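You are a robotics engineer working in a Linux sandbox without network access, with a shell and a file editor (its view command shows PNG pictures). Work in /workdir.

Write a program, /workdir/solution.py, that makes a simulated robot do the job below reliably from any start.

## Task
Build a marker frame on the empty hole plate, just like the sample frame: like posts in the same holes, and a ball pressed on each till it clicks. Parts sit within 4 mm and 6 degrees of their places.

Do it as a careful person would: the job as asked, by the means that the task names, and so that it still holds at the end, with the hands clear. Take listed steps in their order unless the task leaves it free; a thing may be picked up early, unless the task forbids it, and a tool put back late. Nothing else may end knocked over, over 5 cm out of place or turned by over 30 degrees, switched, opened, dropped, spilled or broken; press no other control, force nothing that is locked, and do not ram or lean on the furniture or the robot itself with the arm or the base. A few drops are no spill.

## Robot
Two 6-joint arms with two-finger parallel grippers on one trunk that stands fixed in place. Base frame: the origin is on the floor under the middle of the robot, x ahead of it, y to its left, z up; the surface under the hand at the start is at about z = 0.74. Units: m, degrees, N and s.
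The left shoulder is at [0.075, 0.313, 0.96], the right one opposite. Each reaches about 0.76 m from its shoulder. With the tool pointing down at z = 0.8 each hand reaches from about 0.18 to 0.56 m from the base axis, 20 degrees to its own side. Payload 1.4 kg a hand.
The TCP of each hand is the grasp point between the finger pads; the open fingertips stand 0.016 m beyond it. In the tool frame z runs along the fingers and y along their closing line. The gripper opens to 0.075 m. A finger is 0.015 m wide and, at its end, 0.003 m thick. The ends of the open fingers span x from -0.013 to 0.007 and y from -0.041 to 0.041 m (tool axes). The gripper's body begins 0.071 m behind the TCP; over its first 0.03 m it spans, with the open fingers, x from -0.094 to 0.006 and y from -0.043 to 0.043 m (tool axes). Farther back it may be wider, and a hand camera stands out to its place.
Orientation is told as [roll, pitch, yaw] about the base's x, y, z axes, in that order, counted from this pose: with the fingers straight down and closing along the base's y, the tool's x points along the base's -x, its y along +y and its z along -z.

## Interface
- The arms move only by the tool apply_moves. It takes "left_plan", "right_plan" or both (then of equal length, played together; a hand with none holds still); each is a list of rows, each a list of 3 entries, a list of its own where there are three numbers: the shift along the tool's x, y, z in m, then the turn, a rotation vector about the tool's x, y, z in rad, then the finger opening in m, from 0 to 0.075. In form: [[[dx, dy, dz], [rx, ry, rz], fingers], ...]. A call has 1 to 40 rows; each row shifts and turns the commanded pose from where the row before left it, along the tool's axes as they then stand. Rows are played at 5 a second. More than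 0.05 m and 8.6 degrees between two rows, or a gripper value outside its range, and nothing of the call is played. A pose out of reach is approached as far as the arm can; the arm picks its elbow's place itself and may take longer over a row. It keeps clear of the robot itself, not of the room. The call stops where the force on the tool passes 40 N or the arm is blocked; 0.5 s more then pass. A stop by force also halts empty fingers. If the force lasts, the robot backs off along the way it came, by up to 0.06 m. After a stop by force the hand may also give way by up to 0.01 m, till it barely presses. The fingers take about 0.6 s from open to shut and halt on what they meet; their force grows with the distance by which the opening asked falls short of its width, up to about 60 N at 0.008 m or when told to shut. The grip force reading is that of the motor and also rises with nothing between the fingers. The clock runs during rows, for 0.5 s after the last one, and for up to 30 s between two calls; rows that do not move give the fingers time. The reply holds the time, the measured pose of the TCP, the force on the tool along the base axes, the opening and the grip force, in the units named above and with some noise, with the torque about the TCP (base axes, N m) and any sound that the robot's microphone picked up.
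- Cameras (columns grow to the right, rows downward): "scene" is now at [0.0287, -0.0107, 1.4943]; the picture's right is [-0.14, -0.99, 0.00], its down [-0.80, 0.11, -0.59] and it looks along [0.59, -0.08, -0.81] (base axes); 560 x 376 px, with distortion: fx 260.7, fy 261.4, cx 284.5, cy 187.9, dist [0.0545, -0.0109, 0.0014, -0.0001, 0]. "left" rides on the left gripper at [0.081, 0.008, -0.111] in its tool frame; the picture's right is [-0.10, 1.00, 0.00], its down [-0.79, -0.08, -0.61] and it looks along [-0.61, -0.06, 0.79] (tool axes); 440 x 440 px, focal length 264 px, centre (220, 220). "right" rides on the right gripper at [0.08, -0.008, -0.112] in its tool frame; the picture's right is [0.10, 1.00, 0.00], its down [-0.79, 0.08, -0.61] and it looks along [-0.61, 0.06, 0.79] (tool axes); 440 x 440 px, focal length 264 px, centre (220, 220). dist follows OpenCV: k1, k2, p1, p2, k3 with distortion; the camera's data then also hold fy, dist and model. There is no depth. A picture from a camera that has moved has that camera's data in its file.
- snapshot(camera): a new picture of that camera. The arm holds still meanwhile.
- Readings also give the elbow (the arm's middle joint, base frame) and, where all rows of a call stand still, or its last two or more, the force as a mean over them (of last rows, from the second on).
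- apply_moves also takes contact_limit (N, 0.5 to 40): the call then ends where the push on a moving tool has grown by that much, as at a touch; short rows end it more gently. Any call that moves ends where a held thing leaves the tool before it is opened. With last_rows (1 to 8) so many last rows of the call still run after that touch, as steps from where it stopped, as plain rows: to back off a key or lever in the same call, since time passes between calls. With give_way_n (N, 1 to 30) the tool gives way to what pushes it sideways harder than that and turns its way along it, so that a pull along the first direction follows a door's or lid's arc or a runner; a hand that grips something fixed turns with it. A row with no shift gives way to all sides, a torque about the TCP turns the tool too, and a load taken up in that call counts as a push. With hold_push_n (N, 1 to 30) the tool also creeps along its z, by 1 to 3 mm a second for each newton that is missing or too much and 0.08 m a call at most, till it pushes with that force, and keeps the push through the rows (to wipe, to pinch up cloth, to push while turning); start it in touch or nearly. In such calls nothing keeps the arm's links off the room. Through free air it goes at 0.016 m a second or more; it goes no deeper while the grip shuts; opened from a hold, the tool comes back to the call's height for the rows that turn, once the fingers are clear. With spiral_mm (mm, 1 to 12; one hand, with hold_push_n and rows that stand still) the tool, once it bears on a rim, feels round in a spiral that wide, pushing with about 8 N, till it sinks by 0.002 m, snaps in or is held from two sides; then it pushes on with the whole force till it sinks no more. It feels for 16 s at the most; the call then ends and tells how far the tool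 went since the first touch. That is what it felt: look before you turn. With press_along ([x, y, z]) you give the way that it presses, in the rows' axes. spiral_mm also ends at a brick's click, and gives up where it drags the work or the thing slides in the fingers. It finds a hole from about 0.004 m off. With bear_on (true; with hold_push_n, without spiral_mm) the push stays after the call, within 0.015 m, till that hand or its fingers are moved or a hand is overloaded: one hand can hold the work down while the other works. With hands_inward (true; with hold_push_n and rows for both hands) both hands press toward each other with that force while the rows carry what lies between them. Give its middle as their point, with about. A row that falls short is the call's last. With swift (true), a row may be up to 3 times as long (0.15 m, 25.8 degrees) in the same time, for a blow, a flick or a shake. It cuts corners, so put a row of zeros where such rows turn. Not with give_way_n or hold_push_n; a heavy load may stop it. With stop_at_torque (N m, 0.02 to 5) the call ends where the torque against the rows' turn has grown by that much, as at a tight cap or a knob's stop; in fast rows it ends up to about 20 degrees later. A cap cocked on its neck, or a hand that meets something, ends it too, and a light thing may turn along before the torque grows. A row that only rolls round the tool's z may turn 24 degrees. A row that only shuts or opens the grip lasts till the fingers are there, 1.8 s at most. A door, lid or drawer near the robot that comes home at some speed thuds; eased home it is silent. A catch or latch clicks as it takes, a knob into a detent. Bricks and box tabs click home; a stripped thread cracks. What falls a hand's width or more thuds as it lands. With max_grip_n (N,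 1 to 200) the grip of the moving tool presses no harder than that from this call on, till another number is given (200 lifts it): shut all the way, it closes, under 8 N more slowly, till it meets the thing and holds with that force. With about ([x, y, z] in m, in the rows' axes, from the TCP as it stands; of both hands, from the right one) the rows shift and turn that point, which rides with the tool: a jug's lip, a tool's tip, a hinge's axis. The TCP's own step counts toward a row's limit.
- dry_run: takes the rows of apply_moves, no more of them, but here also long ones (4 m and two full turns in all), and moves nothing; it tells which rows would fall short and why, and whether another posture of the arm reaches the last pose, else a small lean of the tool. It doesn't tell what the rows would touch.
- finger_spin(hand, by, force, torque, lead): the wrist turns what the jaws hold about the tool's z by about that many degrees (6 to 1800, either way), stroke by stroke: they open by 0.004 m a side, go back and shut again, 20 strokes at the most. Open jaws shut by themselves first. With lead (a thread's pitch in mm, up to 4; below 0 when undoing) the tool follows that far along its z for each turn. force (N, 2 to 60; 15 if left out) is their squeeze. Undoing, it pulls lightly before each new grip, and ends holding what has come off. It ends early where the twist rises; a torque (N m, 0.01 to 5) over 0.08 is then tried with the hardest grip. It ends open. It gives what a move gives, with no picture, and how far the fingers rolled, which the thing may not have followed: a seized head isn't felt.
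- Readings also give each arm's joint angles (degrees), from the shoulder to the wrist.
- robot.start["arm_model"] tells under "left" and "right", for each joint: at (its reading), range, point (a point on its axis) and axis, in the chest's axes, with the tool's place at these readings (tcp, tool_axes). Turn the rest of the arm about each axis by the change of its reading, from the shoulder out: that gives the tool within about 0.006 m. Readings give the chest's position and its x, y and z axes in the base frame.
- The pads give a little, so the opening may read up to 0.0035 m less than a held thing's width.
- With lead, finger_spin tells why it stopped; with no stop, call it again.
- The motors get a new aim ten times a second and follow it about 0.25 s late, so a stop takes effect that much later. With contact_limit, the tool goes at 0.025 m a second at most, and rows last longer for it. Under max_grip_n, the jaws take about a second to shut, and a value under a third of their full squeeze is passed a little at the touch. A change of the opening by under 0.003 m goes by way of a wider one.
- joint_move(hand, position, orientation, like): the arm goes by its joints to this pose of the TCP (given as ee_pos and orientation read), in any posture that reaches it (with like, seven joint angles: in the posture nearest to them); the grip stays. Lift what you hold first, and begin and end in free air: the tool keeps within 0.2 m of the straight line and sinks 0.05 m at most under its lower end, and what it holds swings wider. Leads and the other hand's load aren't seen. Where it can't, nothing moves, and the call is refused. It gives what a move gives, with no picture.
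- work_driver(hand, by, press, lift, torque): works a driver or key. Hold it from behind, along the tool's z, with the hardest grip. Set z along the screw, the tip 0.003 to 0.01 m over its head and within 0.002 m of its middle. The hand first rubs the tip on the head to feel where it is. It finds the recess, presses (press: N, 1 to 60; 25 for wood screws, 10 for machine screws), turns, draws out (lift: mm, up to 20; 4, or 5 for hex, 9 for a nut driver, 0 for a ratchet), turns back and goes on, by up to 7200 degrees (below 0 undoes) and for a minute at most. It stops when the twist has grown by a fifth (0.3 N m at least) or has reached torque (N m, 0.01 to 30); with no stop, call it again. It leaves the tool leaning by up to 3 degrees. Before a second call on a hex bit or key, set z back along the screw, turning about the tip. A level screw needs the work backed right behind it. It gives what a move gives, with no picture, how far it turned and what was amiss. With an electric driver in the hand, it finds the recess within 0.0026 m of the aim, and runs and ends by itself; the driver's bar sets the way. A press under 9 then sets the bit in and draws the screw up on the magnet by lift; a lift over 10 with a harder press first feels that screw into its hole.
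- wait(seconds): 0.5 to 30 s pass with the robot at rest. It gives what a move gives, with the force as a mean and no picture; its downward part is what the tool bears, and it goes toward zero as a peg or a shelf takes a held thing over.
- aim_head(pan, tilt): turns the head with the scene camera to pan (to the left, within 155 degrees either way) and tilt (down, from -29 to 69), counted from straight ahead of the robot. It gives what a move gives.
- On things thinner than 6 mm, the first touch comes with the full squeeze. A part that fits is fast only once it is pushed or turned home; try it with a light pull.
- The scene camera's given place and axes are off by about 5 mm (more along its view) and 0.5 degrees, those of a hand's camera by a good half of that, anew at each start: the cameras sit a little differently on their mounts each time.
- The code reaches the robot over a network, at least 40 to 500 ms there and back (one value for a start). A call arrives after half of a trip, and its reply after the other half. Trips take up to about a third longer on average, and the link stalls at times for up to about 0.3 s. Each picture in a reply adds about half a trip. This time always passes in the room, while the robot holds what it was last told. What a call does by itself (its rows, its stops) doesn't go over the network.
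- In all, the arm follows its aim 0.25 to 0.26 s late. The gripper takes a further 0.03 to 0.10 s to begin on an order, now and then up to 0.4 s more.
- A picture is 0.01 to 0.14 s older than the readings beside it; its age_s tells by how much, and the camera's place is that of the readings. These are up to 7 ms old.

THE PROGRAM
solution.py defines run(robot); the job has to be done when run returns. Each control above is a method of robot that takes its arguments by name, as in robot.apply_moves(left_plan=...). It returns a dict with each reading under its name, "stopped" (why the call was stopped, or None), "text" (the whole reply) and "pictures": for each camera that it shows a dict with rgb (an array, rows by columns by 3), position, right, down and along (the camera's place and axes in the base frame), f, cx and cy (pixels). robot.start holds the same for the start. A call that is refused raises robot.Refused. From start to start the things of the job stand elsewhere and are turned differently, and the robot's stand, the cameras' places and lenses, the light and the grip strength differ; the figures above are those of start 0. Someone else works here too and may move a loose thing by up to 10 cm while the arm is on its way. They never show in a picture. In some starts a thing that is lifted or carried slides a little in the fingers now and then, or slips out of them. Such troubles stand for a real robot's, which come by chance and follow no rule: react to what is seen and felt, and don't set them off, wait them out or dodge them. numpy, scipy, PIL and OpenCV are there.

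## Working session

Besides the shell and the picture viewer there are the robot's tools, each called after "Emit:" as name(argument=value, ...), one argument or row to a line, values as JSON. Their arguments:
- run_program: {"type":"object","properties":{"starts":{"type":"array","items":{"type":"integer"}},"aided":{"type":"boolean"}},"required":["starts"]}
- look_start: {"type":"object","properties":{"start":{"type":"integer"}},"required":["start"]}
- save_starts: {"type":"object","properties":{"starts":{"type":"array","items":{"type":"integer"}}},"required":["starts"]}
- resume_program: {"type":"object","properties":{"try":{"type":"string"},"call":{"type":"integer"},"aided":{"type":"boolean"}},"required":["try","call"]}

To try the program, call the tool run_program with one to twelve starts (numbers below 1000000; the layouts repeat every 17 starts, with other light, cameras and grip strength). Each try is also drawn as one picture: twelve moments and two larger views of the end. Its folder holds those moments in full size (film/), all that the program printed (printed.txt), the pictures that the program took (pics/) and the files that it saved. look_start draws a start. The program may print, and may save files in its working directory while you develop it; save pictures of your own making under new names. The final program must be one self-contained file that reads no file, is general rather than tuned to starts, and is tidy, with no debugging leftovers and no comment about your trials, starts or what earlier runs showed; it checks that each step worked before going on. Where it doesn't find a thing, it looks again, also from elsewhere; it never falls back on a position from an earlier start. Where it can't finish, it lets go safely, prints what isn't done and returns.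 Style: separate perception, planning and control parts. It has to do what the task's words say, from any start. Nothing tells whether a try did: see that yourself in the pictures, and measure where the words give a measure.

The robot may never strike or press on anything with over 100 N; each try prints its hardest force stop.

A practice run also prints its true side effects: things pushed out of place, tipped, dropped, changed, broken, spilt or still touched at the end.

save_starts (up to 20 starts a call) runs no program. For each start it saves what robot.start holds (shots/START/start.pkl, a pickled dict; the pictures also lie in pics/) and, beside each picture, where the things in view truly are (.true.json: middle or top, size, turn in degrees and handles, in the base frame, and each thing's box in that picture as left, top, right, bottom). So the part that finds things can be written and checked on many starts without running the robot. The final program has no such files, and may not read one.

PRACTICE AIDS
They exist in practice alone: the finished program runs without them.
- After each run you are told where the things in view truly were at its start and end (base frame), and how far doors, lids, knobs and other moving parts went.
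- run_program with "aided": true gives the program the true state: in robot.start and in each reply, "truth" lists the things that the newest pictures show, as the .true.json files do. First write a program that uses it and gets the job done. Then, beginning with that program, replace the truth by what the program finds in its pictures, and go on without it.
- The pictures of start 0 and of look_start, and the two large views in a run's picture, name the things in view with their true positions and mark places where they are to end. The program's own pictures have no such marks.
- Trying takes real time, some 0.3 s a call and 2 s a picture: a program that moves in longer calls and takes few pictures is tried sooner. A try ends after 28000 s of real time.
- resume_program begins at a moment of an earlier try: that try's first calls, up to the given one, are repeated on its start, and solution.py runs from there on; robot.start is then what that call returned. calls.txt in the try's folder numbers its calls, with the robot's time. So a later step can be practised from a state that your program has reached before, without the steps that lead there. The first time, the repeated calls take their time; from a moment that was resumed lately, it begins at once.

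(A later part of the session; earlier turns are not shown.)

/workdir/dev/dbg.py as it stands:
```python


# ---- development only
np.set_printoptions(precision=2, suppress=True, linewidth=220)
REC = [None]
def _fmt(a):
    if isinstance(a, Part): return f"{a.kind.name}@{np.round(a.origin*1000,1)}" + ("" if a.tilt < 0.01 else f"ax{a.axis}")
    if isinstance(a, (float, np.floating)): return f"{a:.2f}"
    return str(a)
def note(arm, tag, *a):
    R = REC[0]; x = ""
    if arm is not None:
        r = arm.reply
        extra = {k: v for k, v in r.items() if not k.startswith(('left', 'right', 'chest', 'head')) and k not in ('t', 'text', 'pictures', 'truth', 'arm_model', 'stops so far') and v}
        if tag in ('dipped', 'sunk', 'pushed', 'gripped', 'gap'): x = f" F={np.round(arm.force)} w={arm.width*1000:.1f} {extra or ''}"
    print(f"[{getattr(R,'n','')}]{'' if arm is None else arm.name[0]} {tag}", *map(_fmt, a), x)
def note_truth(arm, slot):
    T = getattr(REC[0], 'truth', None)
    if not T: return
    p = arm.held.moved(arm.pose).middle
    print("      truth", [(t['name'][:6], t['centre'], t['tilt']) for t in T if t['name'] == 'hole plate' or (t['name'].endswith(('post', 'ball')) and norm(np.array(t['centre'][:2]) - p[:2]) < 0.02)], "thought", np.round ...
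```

View /workdir/dev/v/m.png

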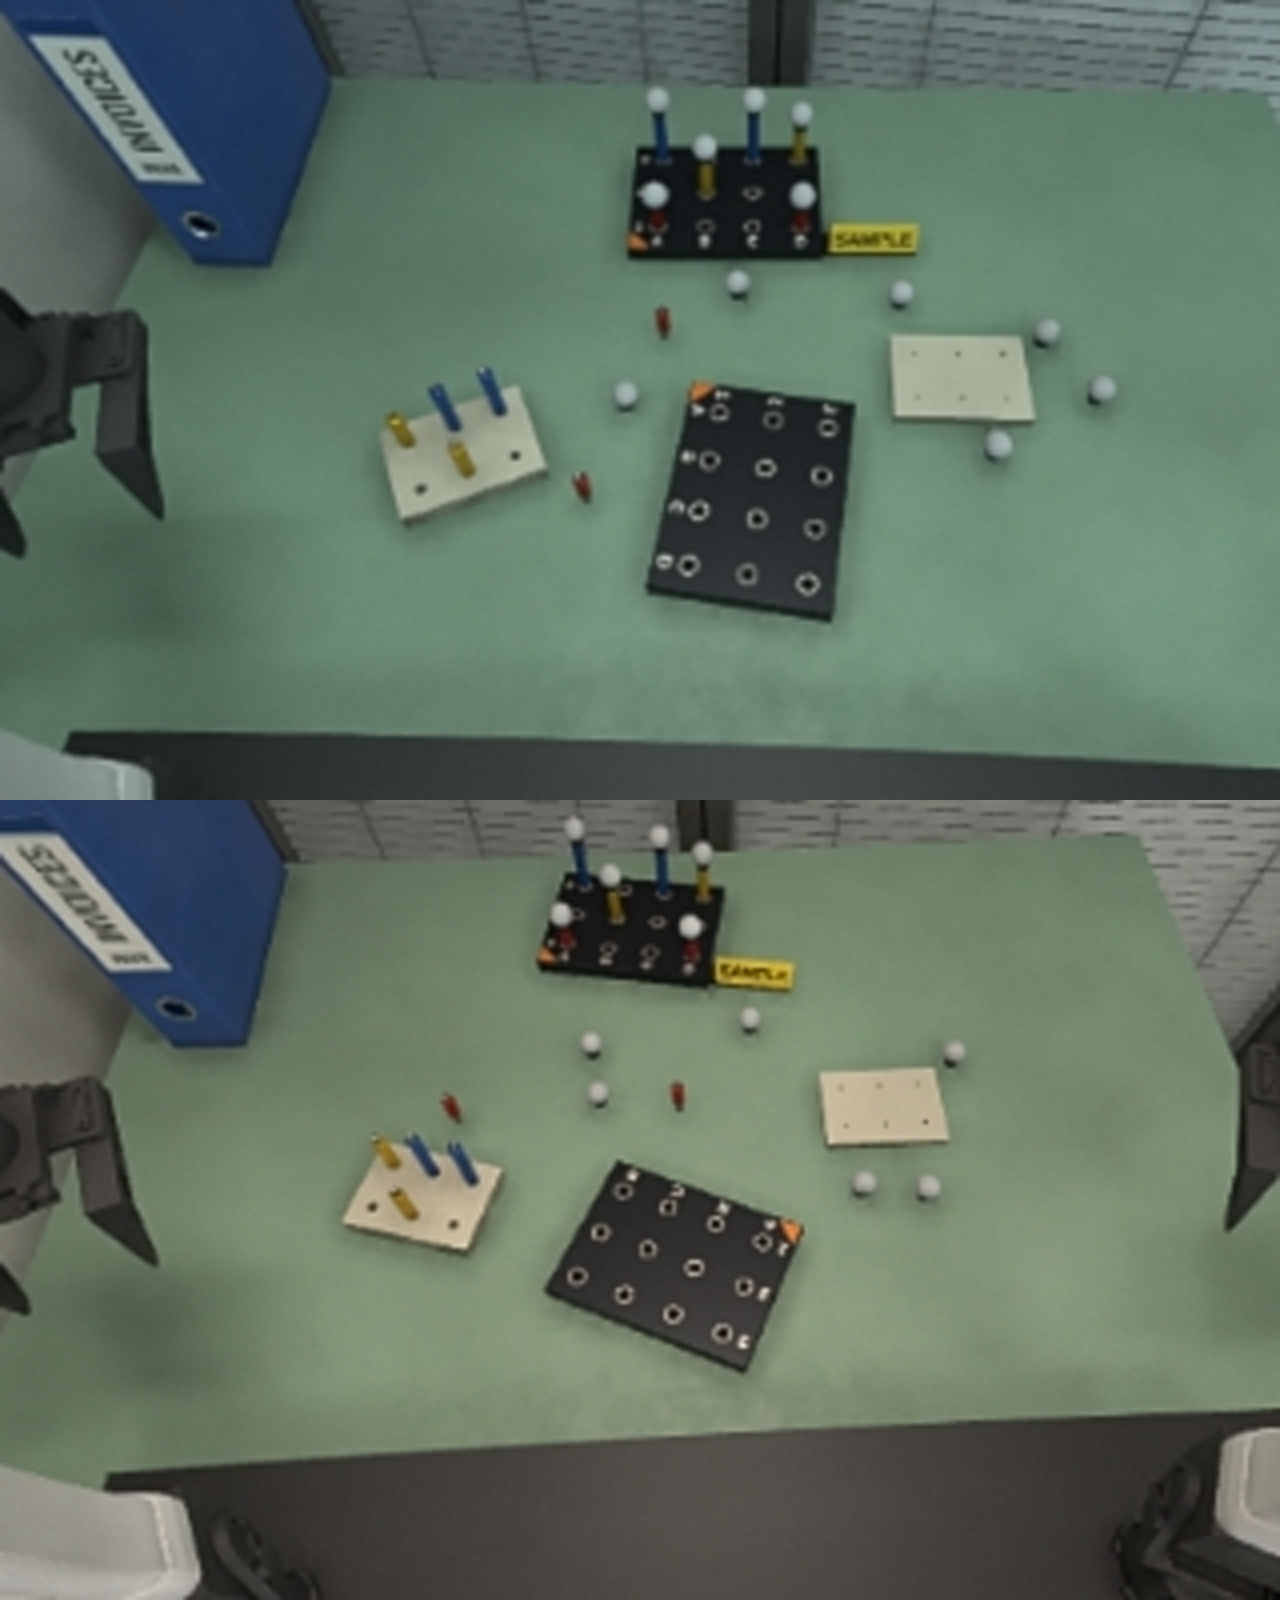

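```bash
cd /workdir; wc -l src/*.py dev/dbg.py; cat dev/build.sh; cat src/p0_head.py src/p1_kin.py
```

```text
  244 src/p0_head.py
  141 src/p1_kin.py
  743 src/p2_see.py
  254 src/p3_plan.py
   97 src/p3b_choice.py
  182 src/p4_ctrl.py
  254 src/p5_job.py
   21 dev/dbg.py
 1936 total
#!/bin/bash
cd /workdir; export LC_ALL=C; cat src/p*.py dev/dbg.py > dev/main.py
"""Build a marker frame on the empty hole plate, like the sample frame.

The head camera tells roughly where things are.  The hand cameras measure them
exactly; the white rings of the plate also show how far each hand truly is
from where its motors say.  Every part is then picked, measured in the fingers,
lined up over its hole or stud and pressed home, and the result is looked at.

Sections: geometry, things, kinematics, perception, planning, control, the job.
Lengths are in metres and angles in radians.
"""
from dataclasses import dataclass, field, replace
from functools import cached_property, lru_cache

import cv2
import numpy as np
from scipy.optimize import least_squares, linear_sum_assignment
from scipy.spatial.transform import Rotation

# =============================================================================
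# Geometry
# =============================================================================

MM = 0.001
DEG = np.pi / 180
UP = np.array([0.0, 0.0, 1.0])
X, Y, Z = range(3)


def norm(v):
    return np.linalg.norm(v, axis=-1)


def unit(v):
    return v / np.maximum(norm(v), 1e-12)[..., None]


def dot(a, b):
    return np.sum(a * b, axis=-1)


def ramp(value, low, high):
    """0 at low, 1 at high, level beyond them."""
    return np.clip((value - low) / (high - low), 0, 1)


def angle_between(a, b):
    return np.arccos(np.clip(dot(unit(a), unit(b)), -1, 1))


def heading(angle):
    """Level unit vectors at these angles from the x axis."""
    angle = np.asarray(angle, float)
    return np.stack([np.cos(angle), np.sin(angle), np.zeros_like(angle)], -1)


def turn(vector):
    return Rotation.from_rotvec(vector).as_matrix()


def turn_vector(matrix):
    return Rotation.from_matrix(matrix).as_rotvec()


def turn_about(axis, angle):
    """Rotation matrices about one coordinate axis, for any array of angles."""
    angle = np.asarray(angle, float)
    j, k = (axis + 1) % 3, (axis + 2) % 3
    matrix = np.zeros(angle.shape + (3, 3))
    matrix[..., axis, axis] = 1
    matrix[..., j, j] = matrix[..., k, k] = np.cos(angle)
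    matrix[..., k, j] = np.sin(angle)
    matrix[..., j, k] = -np.sin(angle)
    return matrix


def turn_between(a, b):
    """The smallest rotation that takes direction a to direction b."""
    return turn(unit(np.cross(a, b)) * angle_between(a, b))


def across(axis):
    """Two unit vectors at right angles to the axis and to each other."""
    first = unit(np.cross([0.0, 1.0, 0.0] if abs(axis[Y]) < 0.9 else UP, axis))
    return first, np.cross(axis, first)


def grid_of(*ranges):
    """All combinations of the given values, one to a row."""
    return np.stack(np.meshgrid(*ranges, indexing="ij"), -1).reshape(-1, len(ranges))


def spread(reach, step):
    count = int(round(reach / step))
    return np.arange(-count, count + 1) * step


@dataclass(frozen=True)
class Pose:
    """A rigid placement, or an array of them."""
    rot: np.ndarray
    pos: np.ndarray

    def __matmul__(self, other):
        return Pose(self.rot @ other.rot, self.place(other.pos))

    def __getitem__(self, index):
        return Pose(self.rot[index], self.pos[index])

    def place(self, points):
        return self.pos + np.einsum("...ij,...j->...i", self.rot, points)

    def place_all(self, points):
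        """Every point under every pose."""
        return self.pos[..., None, :] + points @ np.swapaxes(self.rot, -1, -2)

    def inverse(self):
        back = np.swapaxes(self.rot, -1, -2)
        return Pose(back, -np.einsum("...ij,...j->...i", back, self.pos))

    def shifted(self, shift):
        pos = self.pos + shift
        return Pose(np.broadcast_to(self.rot, pos.shape + (3,)), pos)

    def turned(self, rot, about):
        return Pose(rot @ self.rot, about + rot @ (self.pos - about))

    @property
    def yaw(self):
        return np.arctan2(self.rot[..., Y, X], self.rot[..., X, X])


def level_pose(x, y, z, yaw):
    return Pose(turn_about(Z, yaw), np.stack(np.broadcast_arrays(x, y, z), -1).astype(float))


# =============================================================================
# Things
# =============================================================================

TABLE_Z = 0.74
PLATE_Z = TABLE_Z + 20 * MM
WORK_AREA = np.array([[0.21, -0.53], [0.93, 0.53]])

# The plate's frame lies on its top, amid the holes, x along the lettered side.
HOLES = np.array([[(i - 1.5) * 0.05, (j - 1) * 0.05, 0] for j in range(3) for i in range(4)])
HOLE_NAMES = [letter + digit for digit in "123" for letter in "ABCD"]
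RING_RADIUS = 7.28 * MM
PLATE_MIDDLE = np.array([-5, -4, 0]) * MM
PLATE_HALF = np.array([101, 76]) * MM
CORNER_MARK = np.array([-96.5, -72, 0]) * MM
HOLDER_HALF = np.array([64, 47]) * MM
HOLDER_HEIGHTS = (12 * MM, 20 * MM)

STUD_LENGTH, STUD_RADIUS = 9 * MM, 2.5 * MM
SOCKET_RADIUS = 7 * MM


@dataclass(frozen=True)
class Kind:
    """A sort of part.  Its origin is a post's shoulder or a ball's middle."""
    name: str
    colour: str
    radius: float
    body: float      # length of the coloured body above the origin
    below: float     # from the origin down to the foot's or socket's end
    stroke: float    # how far it travels from first entering to being home

    @property
    def above(self):
        return self.body + STUD_LENGTH if self.body else self.radius


BALL = Kind("ball", "pale", 12 * MM, 0.0, 20 * MM, STUD_LENGTH)
POSTS = tuple(Kind(name + " post", colour, 6.5 * MM, body * MM, 15 * MM, 15 * MM)
              for name, colour, body in
              (("short", "red", 26), ("medium", "yellow", 44), ("long", "blue", 62)))
LYING_BALL_TILT = 73 * DEG


@dataclass(frozen=True, eq=False)
class Part:
    kind: Kind
    origin: np.ndarray
    axis: np.ndarray = field(default_factory=UP.copy)

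    def at(self, height):
        return self.origin + height * self.axis

    def moved(self, pose):
        return Part(self.kind, pose.place(self.origin), pose.rot @ self.axis)

    @property
    def middle(self):
        return self.at(self.kind.body / 2)

    @property
    def tip(self):
        """The end that goes first into the hole or onto the stud."""
        return self.at(-self.kind.below)

    @property
    def tilt(self):
        return angle_between(self.axis, UP)

    @property
    def upright(self):
        return self.tilt < 20 * DEG


def seated(kind, plate, hole, post_kind=None):
    """A part as it sits when home: a post in the hole, or a ball on that post."""
    height = post_kind.body + BALL.below if kind is BALL else 0.0
    return Part(kind, HOLES[hole] + height * UP).moved(plate)


def covers(pose, half, points, margin=0.0):
    """Whether points lie over the rectangle of this half size about the pose."""
    local = pose.inverse().place(points)
    return np.all(np.abs(local[..., :2]) < half + margin, axis=-1)


def plate_middle(plate):
    return Pose(plate.rot, plate.place(PLATE_MIDDLE))


# The fingers in the tool frame: wedges with one edge along z.
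FINGER_TIP = np.array([4.5, 1.5, 16.0]) * MM   # y counts from the inner face
FINGER_NEAR_X = 7 * MM
FINGER_Z = np.array([-70, -48, -6, 8, 16]) * MM
FINGER_FAR_X = np.array([-76, -54, -17, -7, 1]) * MM
FINGER_THICKNESS = np.array([24, 22.5, 6.5, 4, 3]) * MM
FULL_OPENING = 75 * MM


def inside_hand(points, opening, margin):
    """Whether points of the tool frame lie in the fingers or the gripper's body."""
    x, y, z = points[..., X], np.abs(points[..., Y]) - opening / 2, points[..., Z]
    finger = ((z < FINGER_Z[-1] + margin) & (y > -margin)
              & (y < np.interp(z, FINGER_Z, FINGER_THICKNESS) + margin)
              & (x > np.interp(z, FINGER_Z, FINGER_FAR_X) - margin))
    body = (z < -58 * MM) & (np.abs(points[..., Y]) < max(opening / 2 + 28 * MM, 48 * MM))
    return (finger | body) & (x < FINGER_NEAR_X + margin) & (x > -0.1)


# =============================================================================
# Kinematics
# =============================================================================

SIDES = {"left": 1, "right": -1}
TOOL_DOWN = np.diag([-1.0, 1.0, -1.0])
SHOULDER = np.array([0.06, 0.3, 0.9593])
SHOULDER_OFFSET, UPPER_ARM, WRIST = 0.02, 0.264, 0.0742
FOREARM, FOREARM_BEND = np.hypot(0.245, 0.06), np.arctan2(0.06, 0.245)
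WRIST_TO_TCP = np.array([0.044, 0.0, 0.1657])
JOINT_RANGE = np.array([[-100, -25, 34, -80, 12, -110], [110, 100, 166, 82, 168, 110]]) * DEG


def tool_rotation(tilt, yaw):
    """Fingers closing level, leaning by tilt so that they point along yaw."""
    return turn_about(Z, yaw) @ turn_about(Y, -np.asarray(tilt)) @ TOOL_DOWN


def shoulder_of(side):
    return SHOULDER * [1, side, 1]


def bearing(side, point):
    """Direction of a point as seen from the shoulder."""
    offset = point - shoulder_of(side)
    return np.arctan2(offset[..., Y], offset[..., X])


def forward(q, side):
    """Tool pose for joint angles (the wrist's yaw reads 90 degrees when straight)."""
    upper = q[..., 1]
    fore = upper + q[..., 2] - FOREARM_BEND
    pitch = q[..., 1:4].sum(-1)
    out = (SHOULDER_OFFSET + UPPER_ARM * np.sin(upper) + FOREARM * np.sin(fore)
           + WRIST * np.sin(pitch))
    high = UPPER_ARM * np.cos(upper) + FOREARM * np.cos(fore) + WRIST * np.cos(pitch)
    swing = -side * q[..., 0]
    rot = (turn_about(Z, swing) @ turn_about(Y, pitch)
           @ turn_about(X, -side * (q[..., 4] - np.pi / 2)) @ turn_about(Z, -side * q[..., 5]))
    wrist = shoulder_of(side) + heading(swing) * out[..., None] + UP * high[..., None]
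    return Pose(rot, wrist + rot @ WRIST_TO_TCP)


def inverse(pose, side):
    """Joint angles for tool poses; NaN where the arm is too short."""
    wrist = pose.pos - pose.rot @ WRIST_TO_TCP - shoulder_of(side)
    swing = np.arctan2(wrist[..., Y], wrist[..., X])
    rot = turn_about(Z, -swing) @ pose.rot
    pitch = np.arctan2(rot[..., X, Z], rot[..., Z, Z]) % (2 * np.pi)
    yaw = np.arcsin(np.clip(-rot[..., Y, Z], -1, 1))
    roll = np.arctan2(rot[..., Y, X], rot[..., Y, Y])
    out = norm(wrist[..., :2]) - SHOULDER_OFFSET - WRIST * np.sin(pitch)
    high = wrist[..., Z] - WRIST * np.cos(pitch)
    cosine = (out ** 2 + high ** 2 - UPPER_ARM ** 2 - FOREARM ** 2) / (2 * UPPER_ARM * FOREARM)
    bend = np.arccos(np.where(np.abs(cosine) <= 1, cosine, np.nan))
    upper = np.arctan2(out, high) - np.arctan2(FOREARM * np.sin(bend),
                                               UPPER_ARM + FOREARM * np.cos(bend))
    elbow = bend + FOREARM_BEND
    return np.stack([-side * swing, upper, elbow, pitch - upper - elbow,
                     np.pi / 2 - side * yaw, -side * roll], -1)


def in_range(q, slack=0.0):
    return np.all((q > JOINT_RANGE[0] - slack) & (q < JOINT_RANGE[1] + slack), axis=-1)


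def jacobian(q, side, point):
    """How a point of the tool frame moves, and the tool turns, with each joint."""
    step = 1e-5
    here, there = forward(q, side), forward(q + step * np.eye(6), side)
    return np.vstack([(there.place(point) - here.place(point)).T,
                      turn_vector(there.rot @ here.rot.T).T]) / step


def blend(q, joint_doubt, pose, turn_doubt, side):
    """The joint angles that agree best with rough ones and with a reading of the tool's pose."""
    here = forward(q, side)
    doubt = np.repeat([0.08 * MM, turn_doubt], 3)
    slopes = jacobian(q, side, np.zeros(3)) / doubt[:, None]
    miss = np.concatenate([pose.pos - here.pos, turn_vector(pose.rot @ here.rot.T)]) / doubt
    return q + np.linalg.solve(slopes.T @ slopes + np.eye(6) / joint_doubt ** 2, slopes.T @ miss)


def weight_torques(q):
    """Rough torques (N m) of the arm's own weight on its six joints."""
    upper = np.sin(q[..., 1])
    fore = np.sin(q[..., 1] + q[..., 2] - FOREARM_BEND)
    pitch, yaw = q[..., 1:4].sum(-1), q[..., 4] - np.pi / 2
    wrist = np.sin(pitch) * (0.87 + 0.62 * np.cos(yaw))
    elbow = wrist + 4.9 * fore
    none = np.zeros_like(upper)
    return np.stack([none, elbow + 8.3 * upper, elbow, wrist,
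                     0.62 * np.cos(pitch) * np.sin(yaw), none], -1)


def sliding_lag(q):
    """How far the aims lie ahead of joints that slide back, and of joints that slide forth."""
    load = np.abs(weight_torques(q)) * [0, 1, 0, 0, 0, 0]
    return (([0.6, 0.6, 1.4, 1.35, 1.1, 0.9] + 0.14 * load) * DEG,
            ([0.6, 0.5, 0.85, 1.45, 1.05, 0.85] + 0.11 * load) * DEG)


@dataclass(frozen=True)
class ArmModel:
    """How the true tool pose follows from what the motors read."""
    side: int
    values: np.ndarray

    # Joint zeros, sag per N m, the shoulder's shift and lean, the tool's shift and turn.
    SPREAD = np.concatenate([np.array([0.6, 0.6, 0.5, 2.2, 1.8, 2.0]) * DEG,
                             np.array([0.04, 0.08, 0.25, 0.25]) * DEG,
                             np.array([7, 4, 2.5]) * MM, np.array([0.4, 0.4]) * DEG,
                             np.full(3, 1.0 * MM), np.full(3, 0.25 * DEG)])

    @classmethod
    def typical(cls, side):
        values = np.zeros(len(cls.SPREAD))
        values[6:10] = np.array([0.02, 0.07, 0.35, 0.3]) * DEG
        values[13:15] = np.array([0.4 * side, -0.7]) * DEG
        return cls(side, values)

    @cached_property
    def mount(self):
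        rot, shoulder = turn([*self.values[13:15], 0]), shoulder_of(self.side)
        return Pose(rot, shoulder - rot @ shoulder + self.values[10:13])

    @cached_property
    def flange(self):
        return Pose(turn(self.values[18:21]), self.values[15:18])

    def joint_errors(self, q):
        return self.values[:6] + weight_torques(q) * np.r_[0, self.values[6:10], 0]

    def pose(self, q):
        return self.mount @ forward(q + self.joint_errors(q), self.side) @ self.flange

    def joints(self, pose):
        true = inverse(self.mount.inverse() @ pose @ self.flange.inverse(), self.side)
        return true - self.joint_errors(true - self.joint_errors(true))
```

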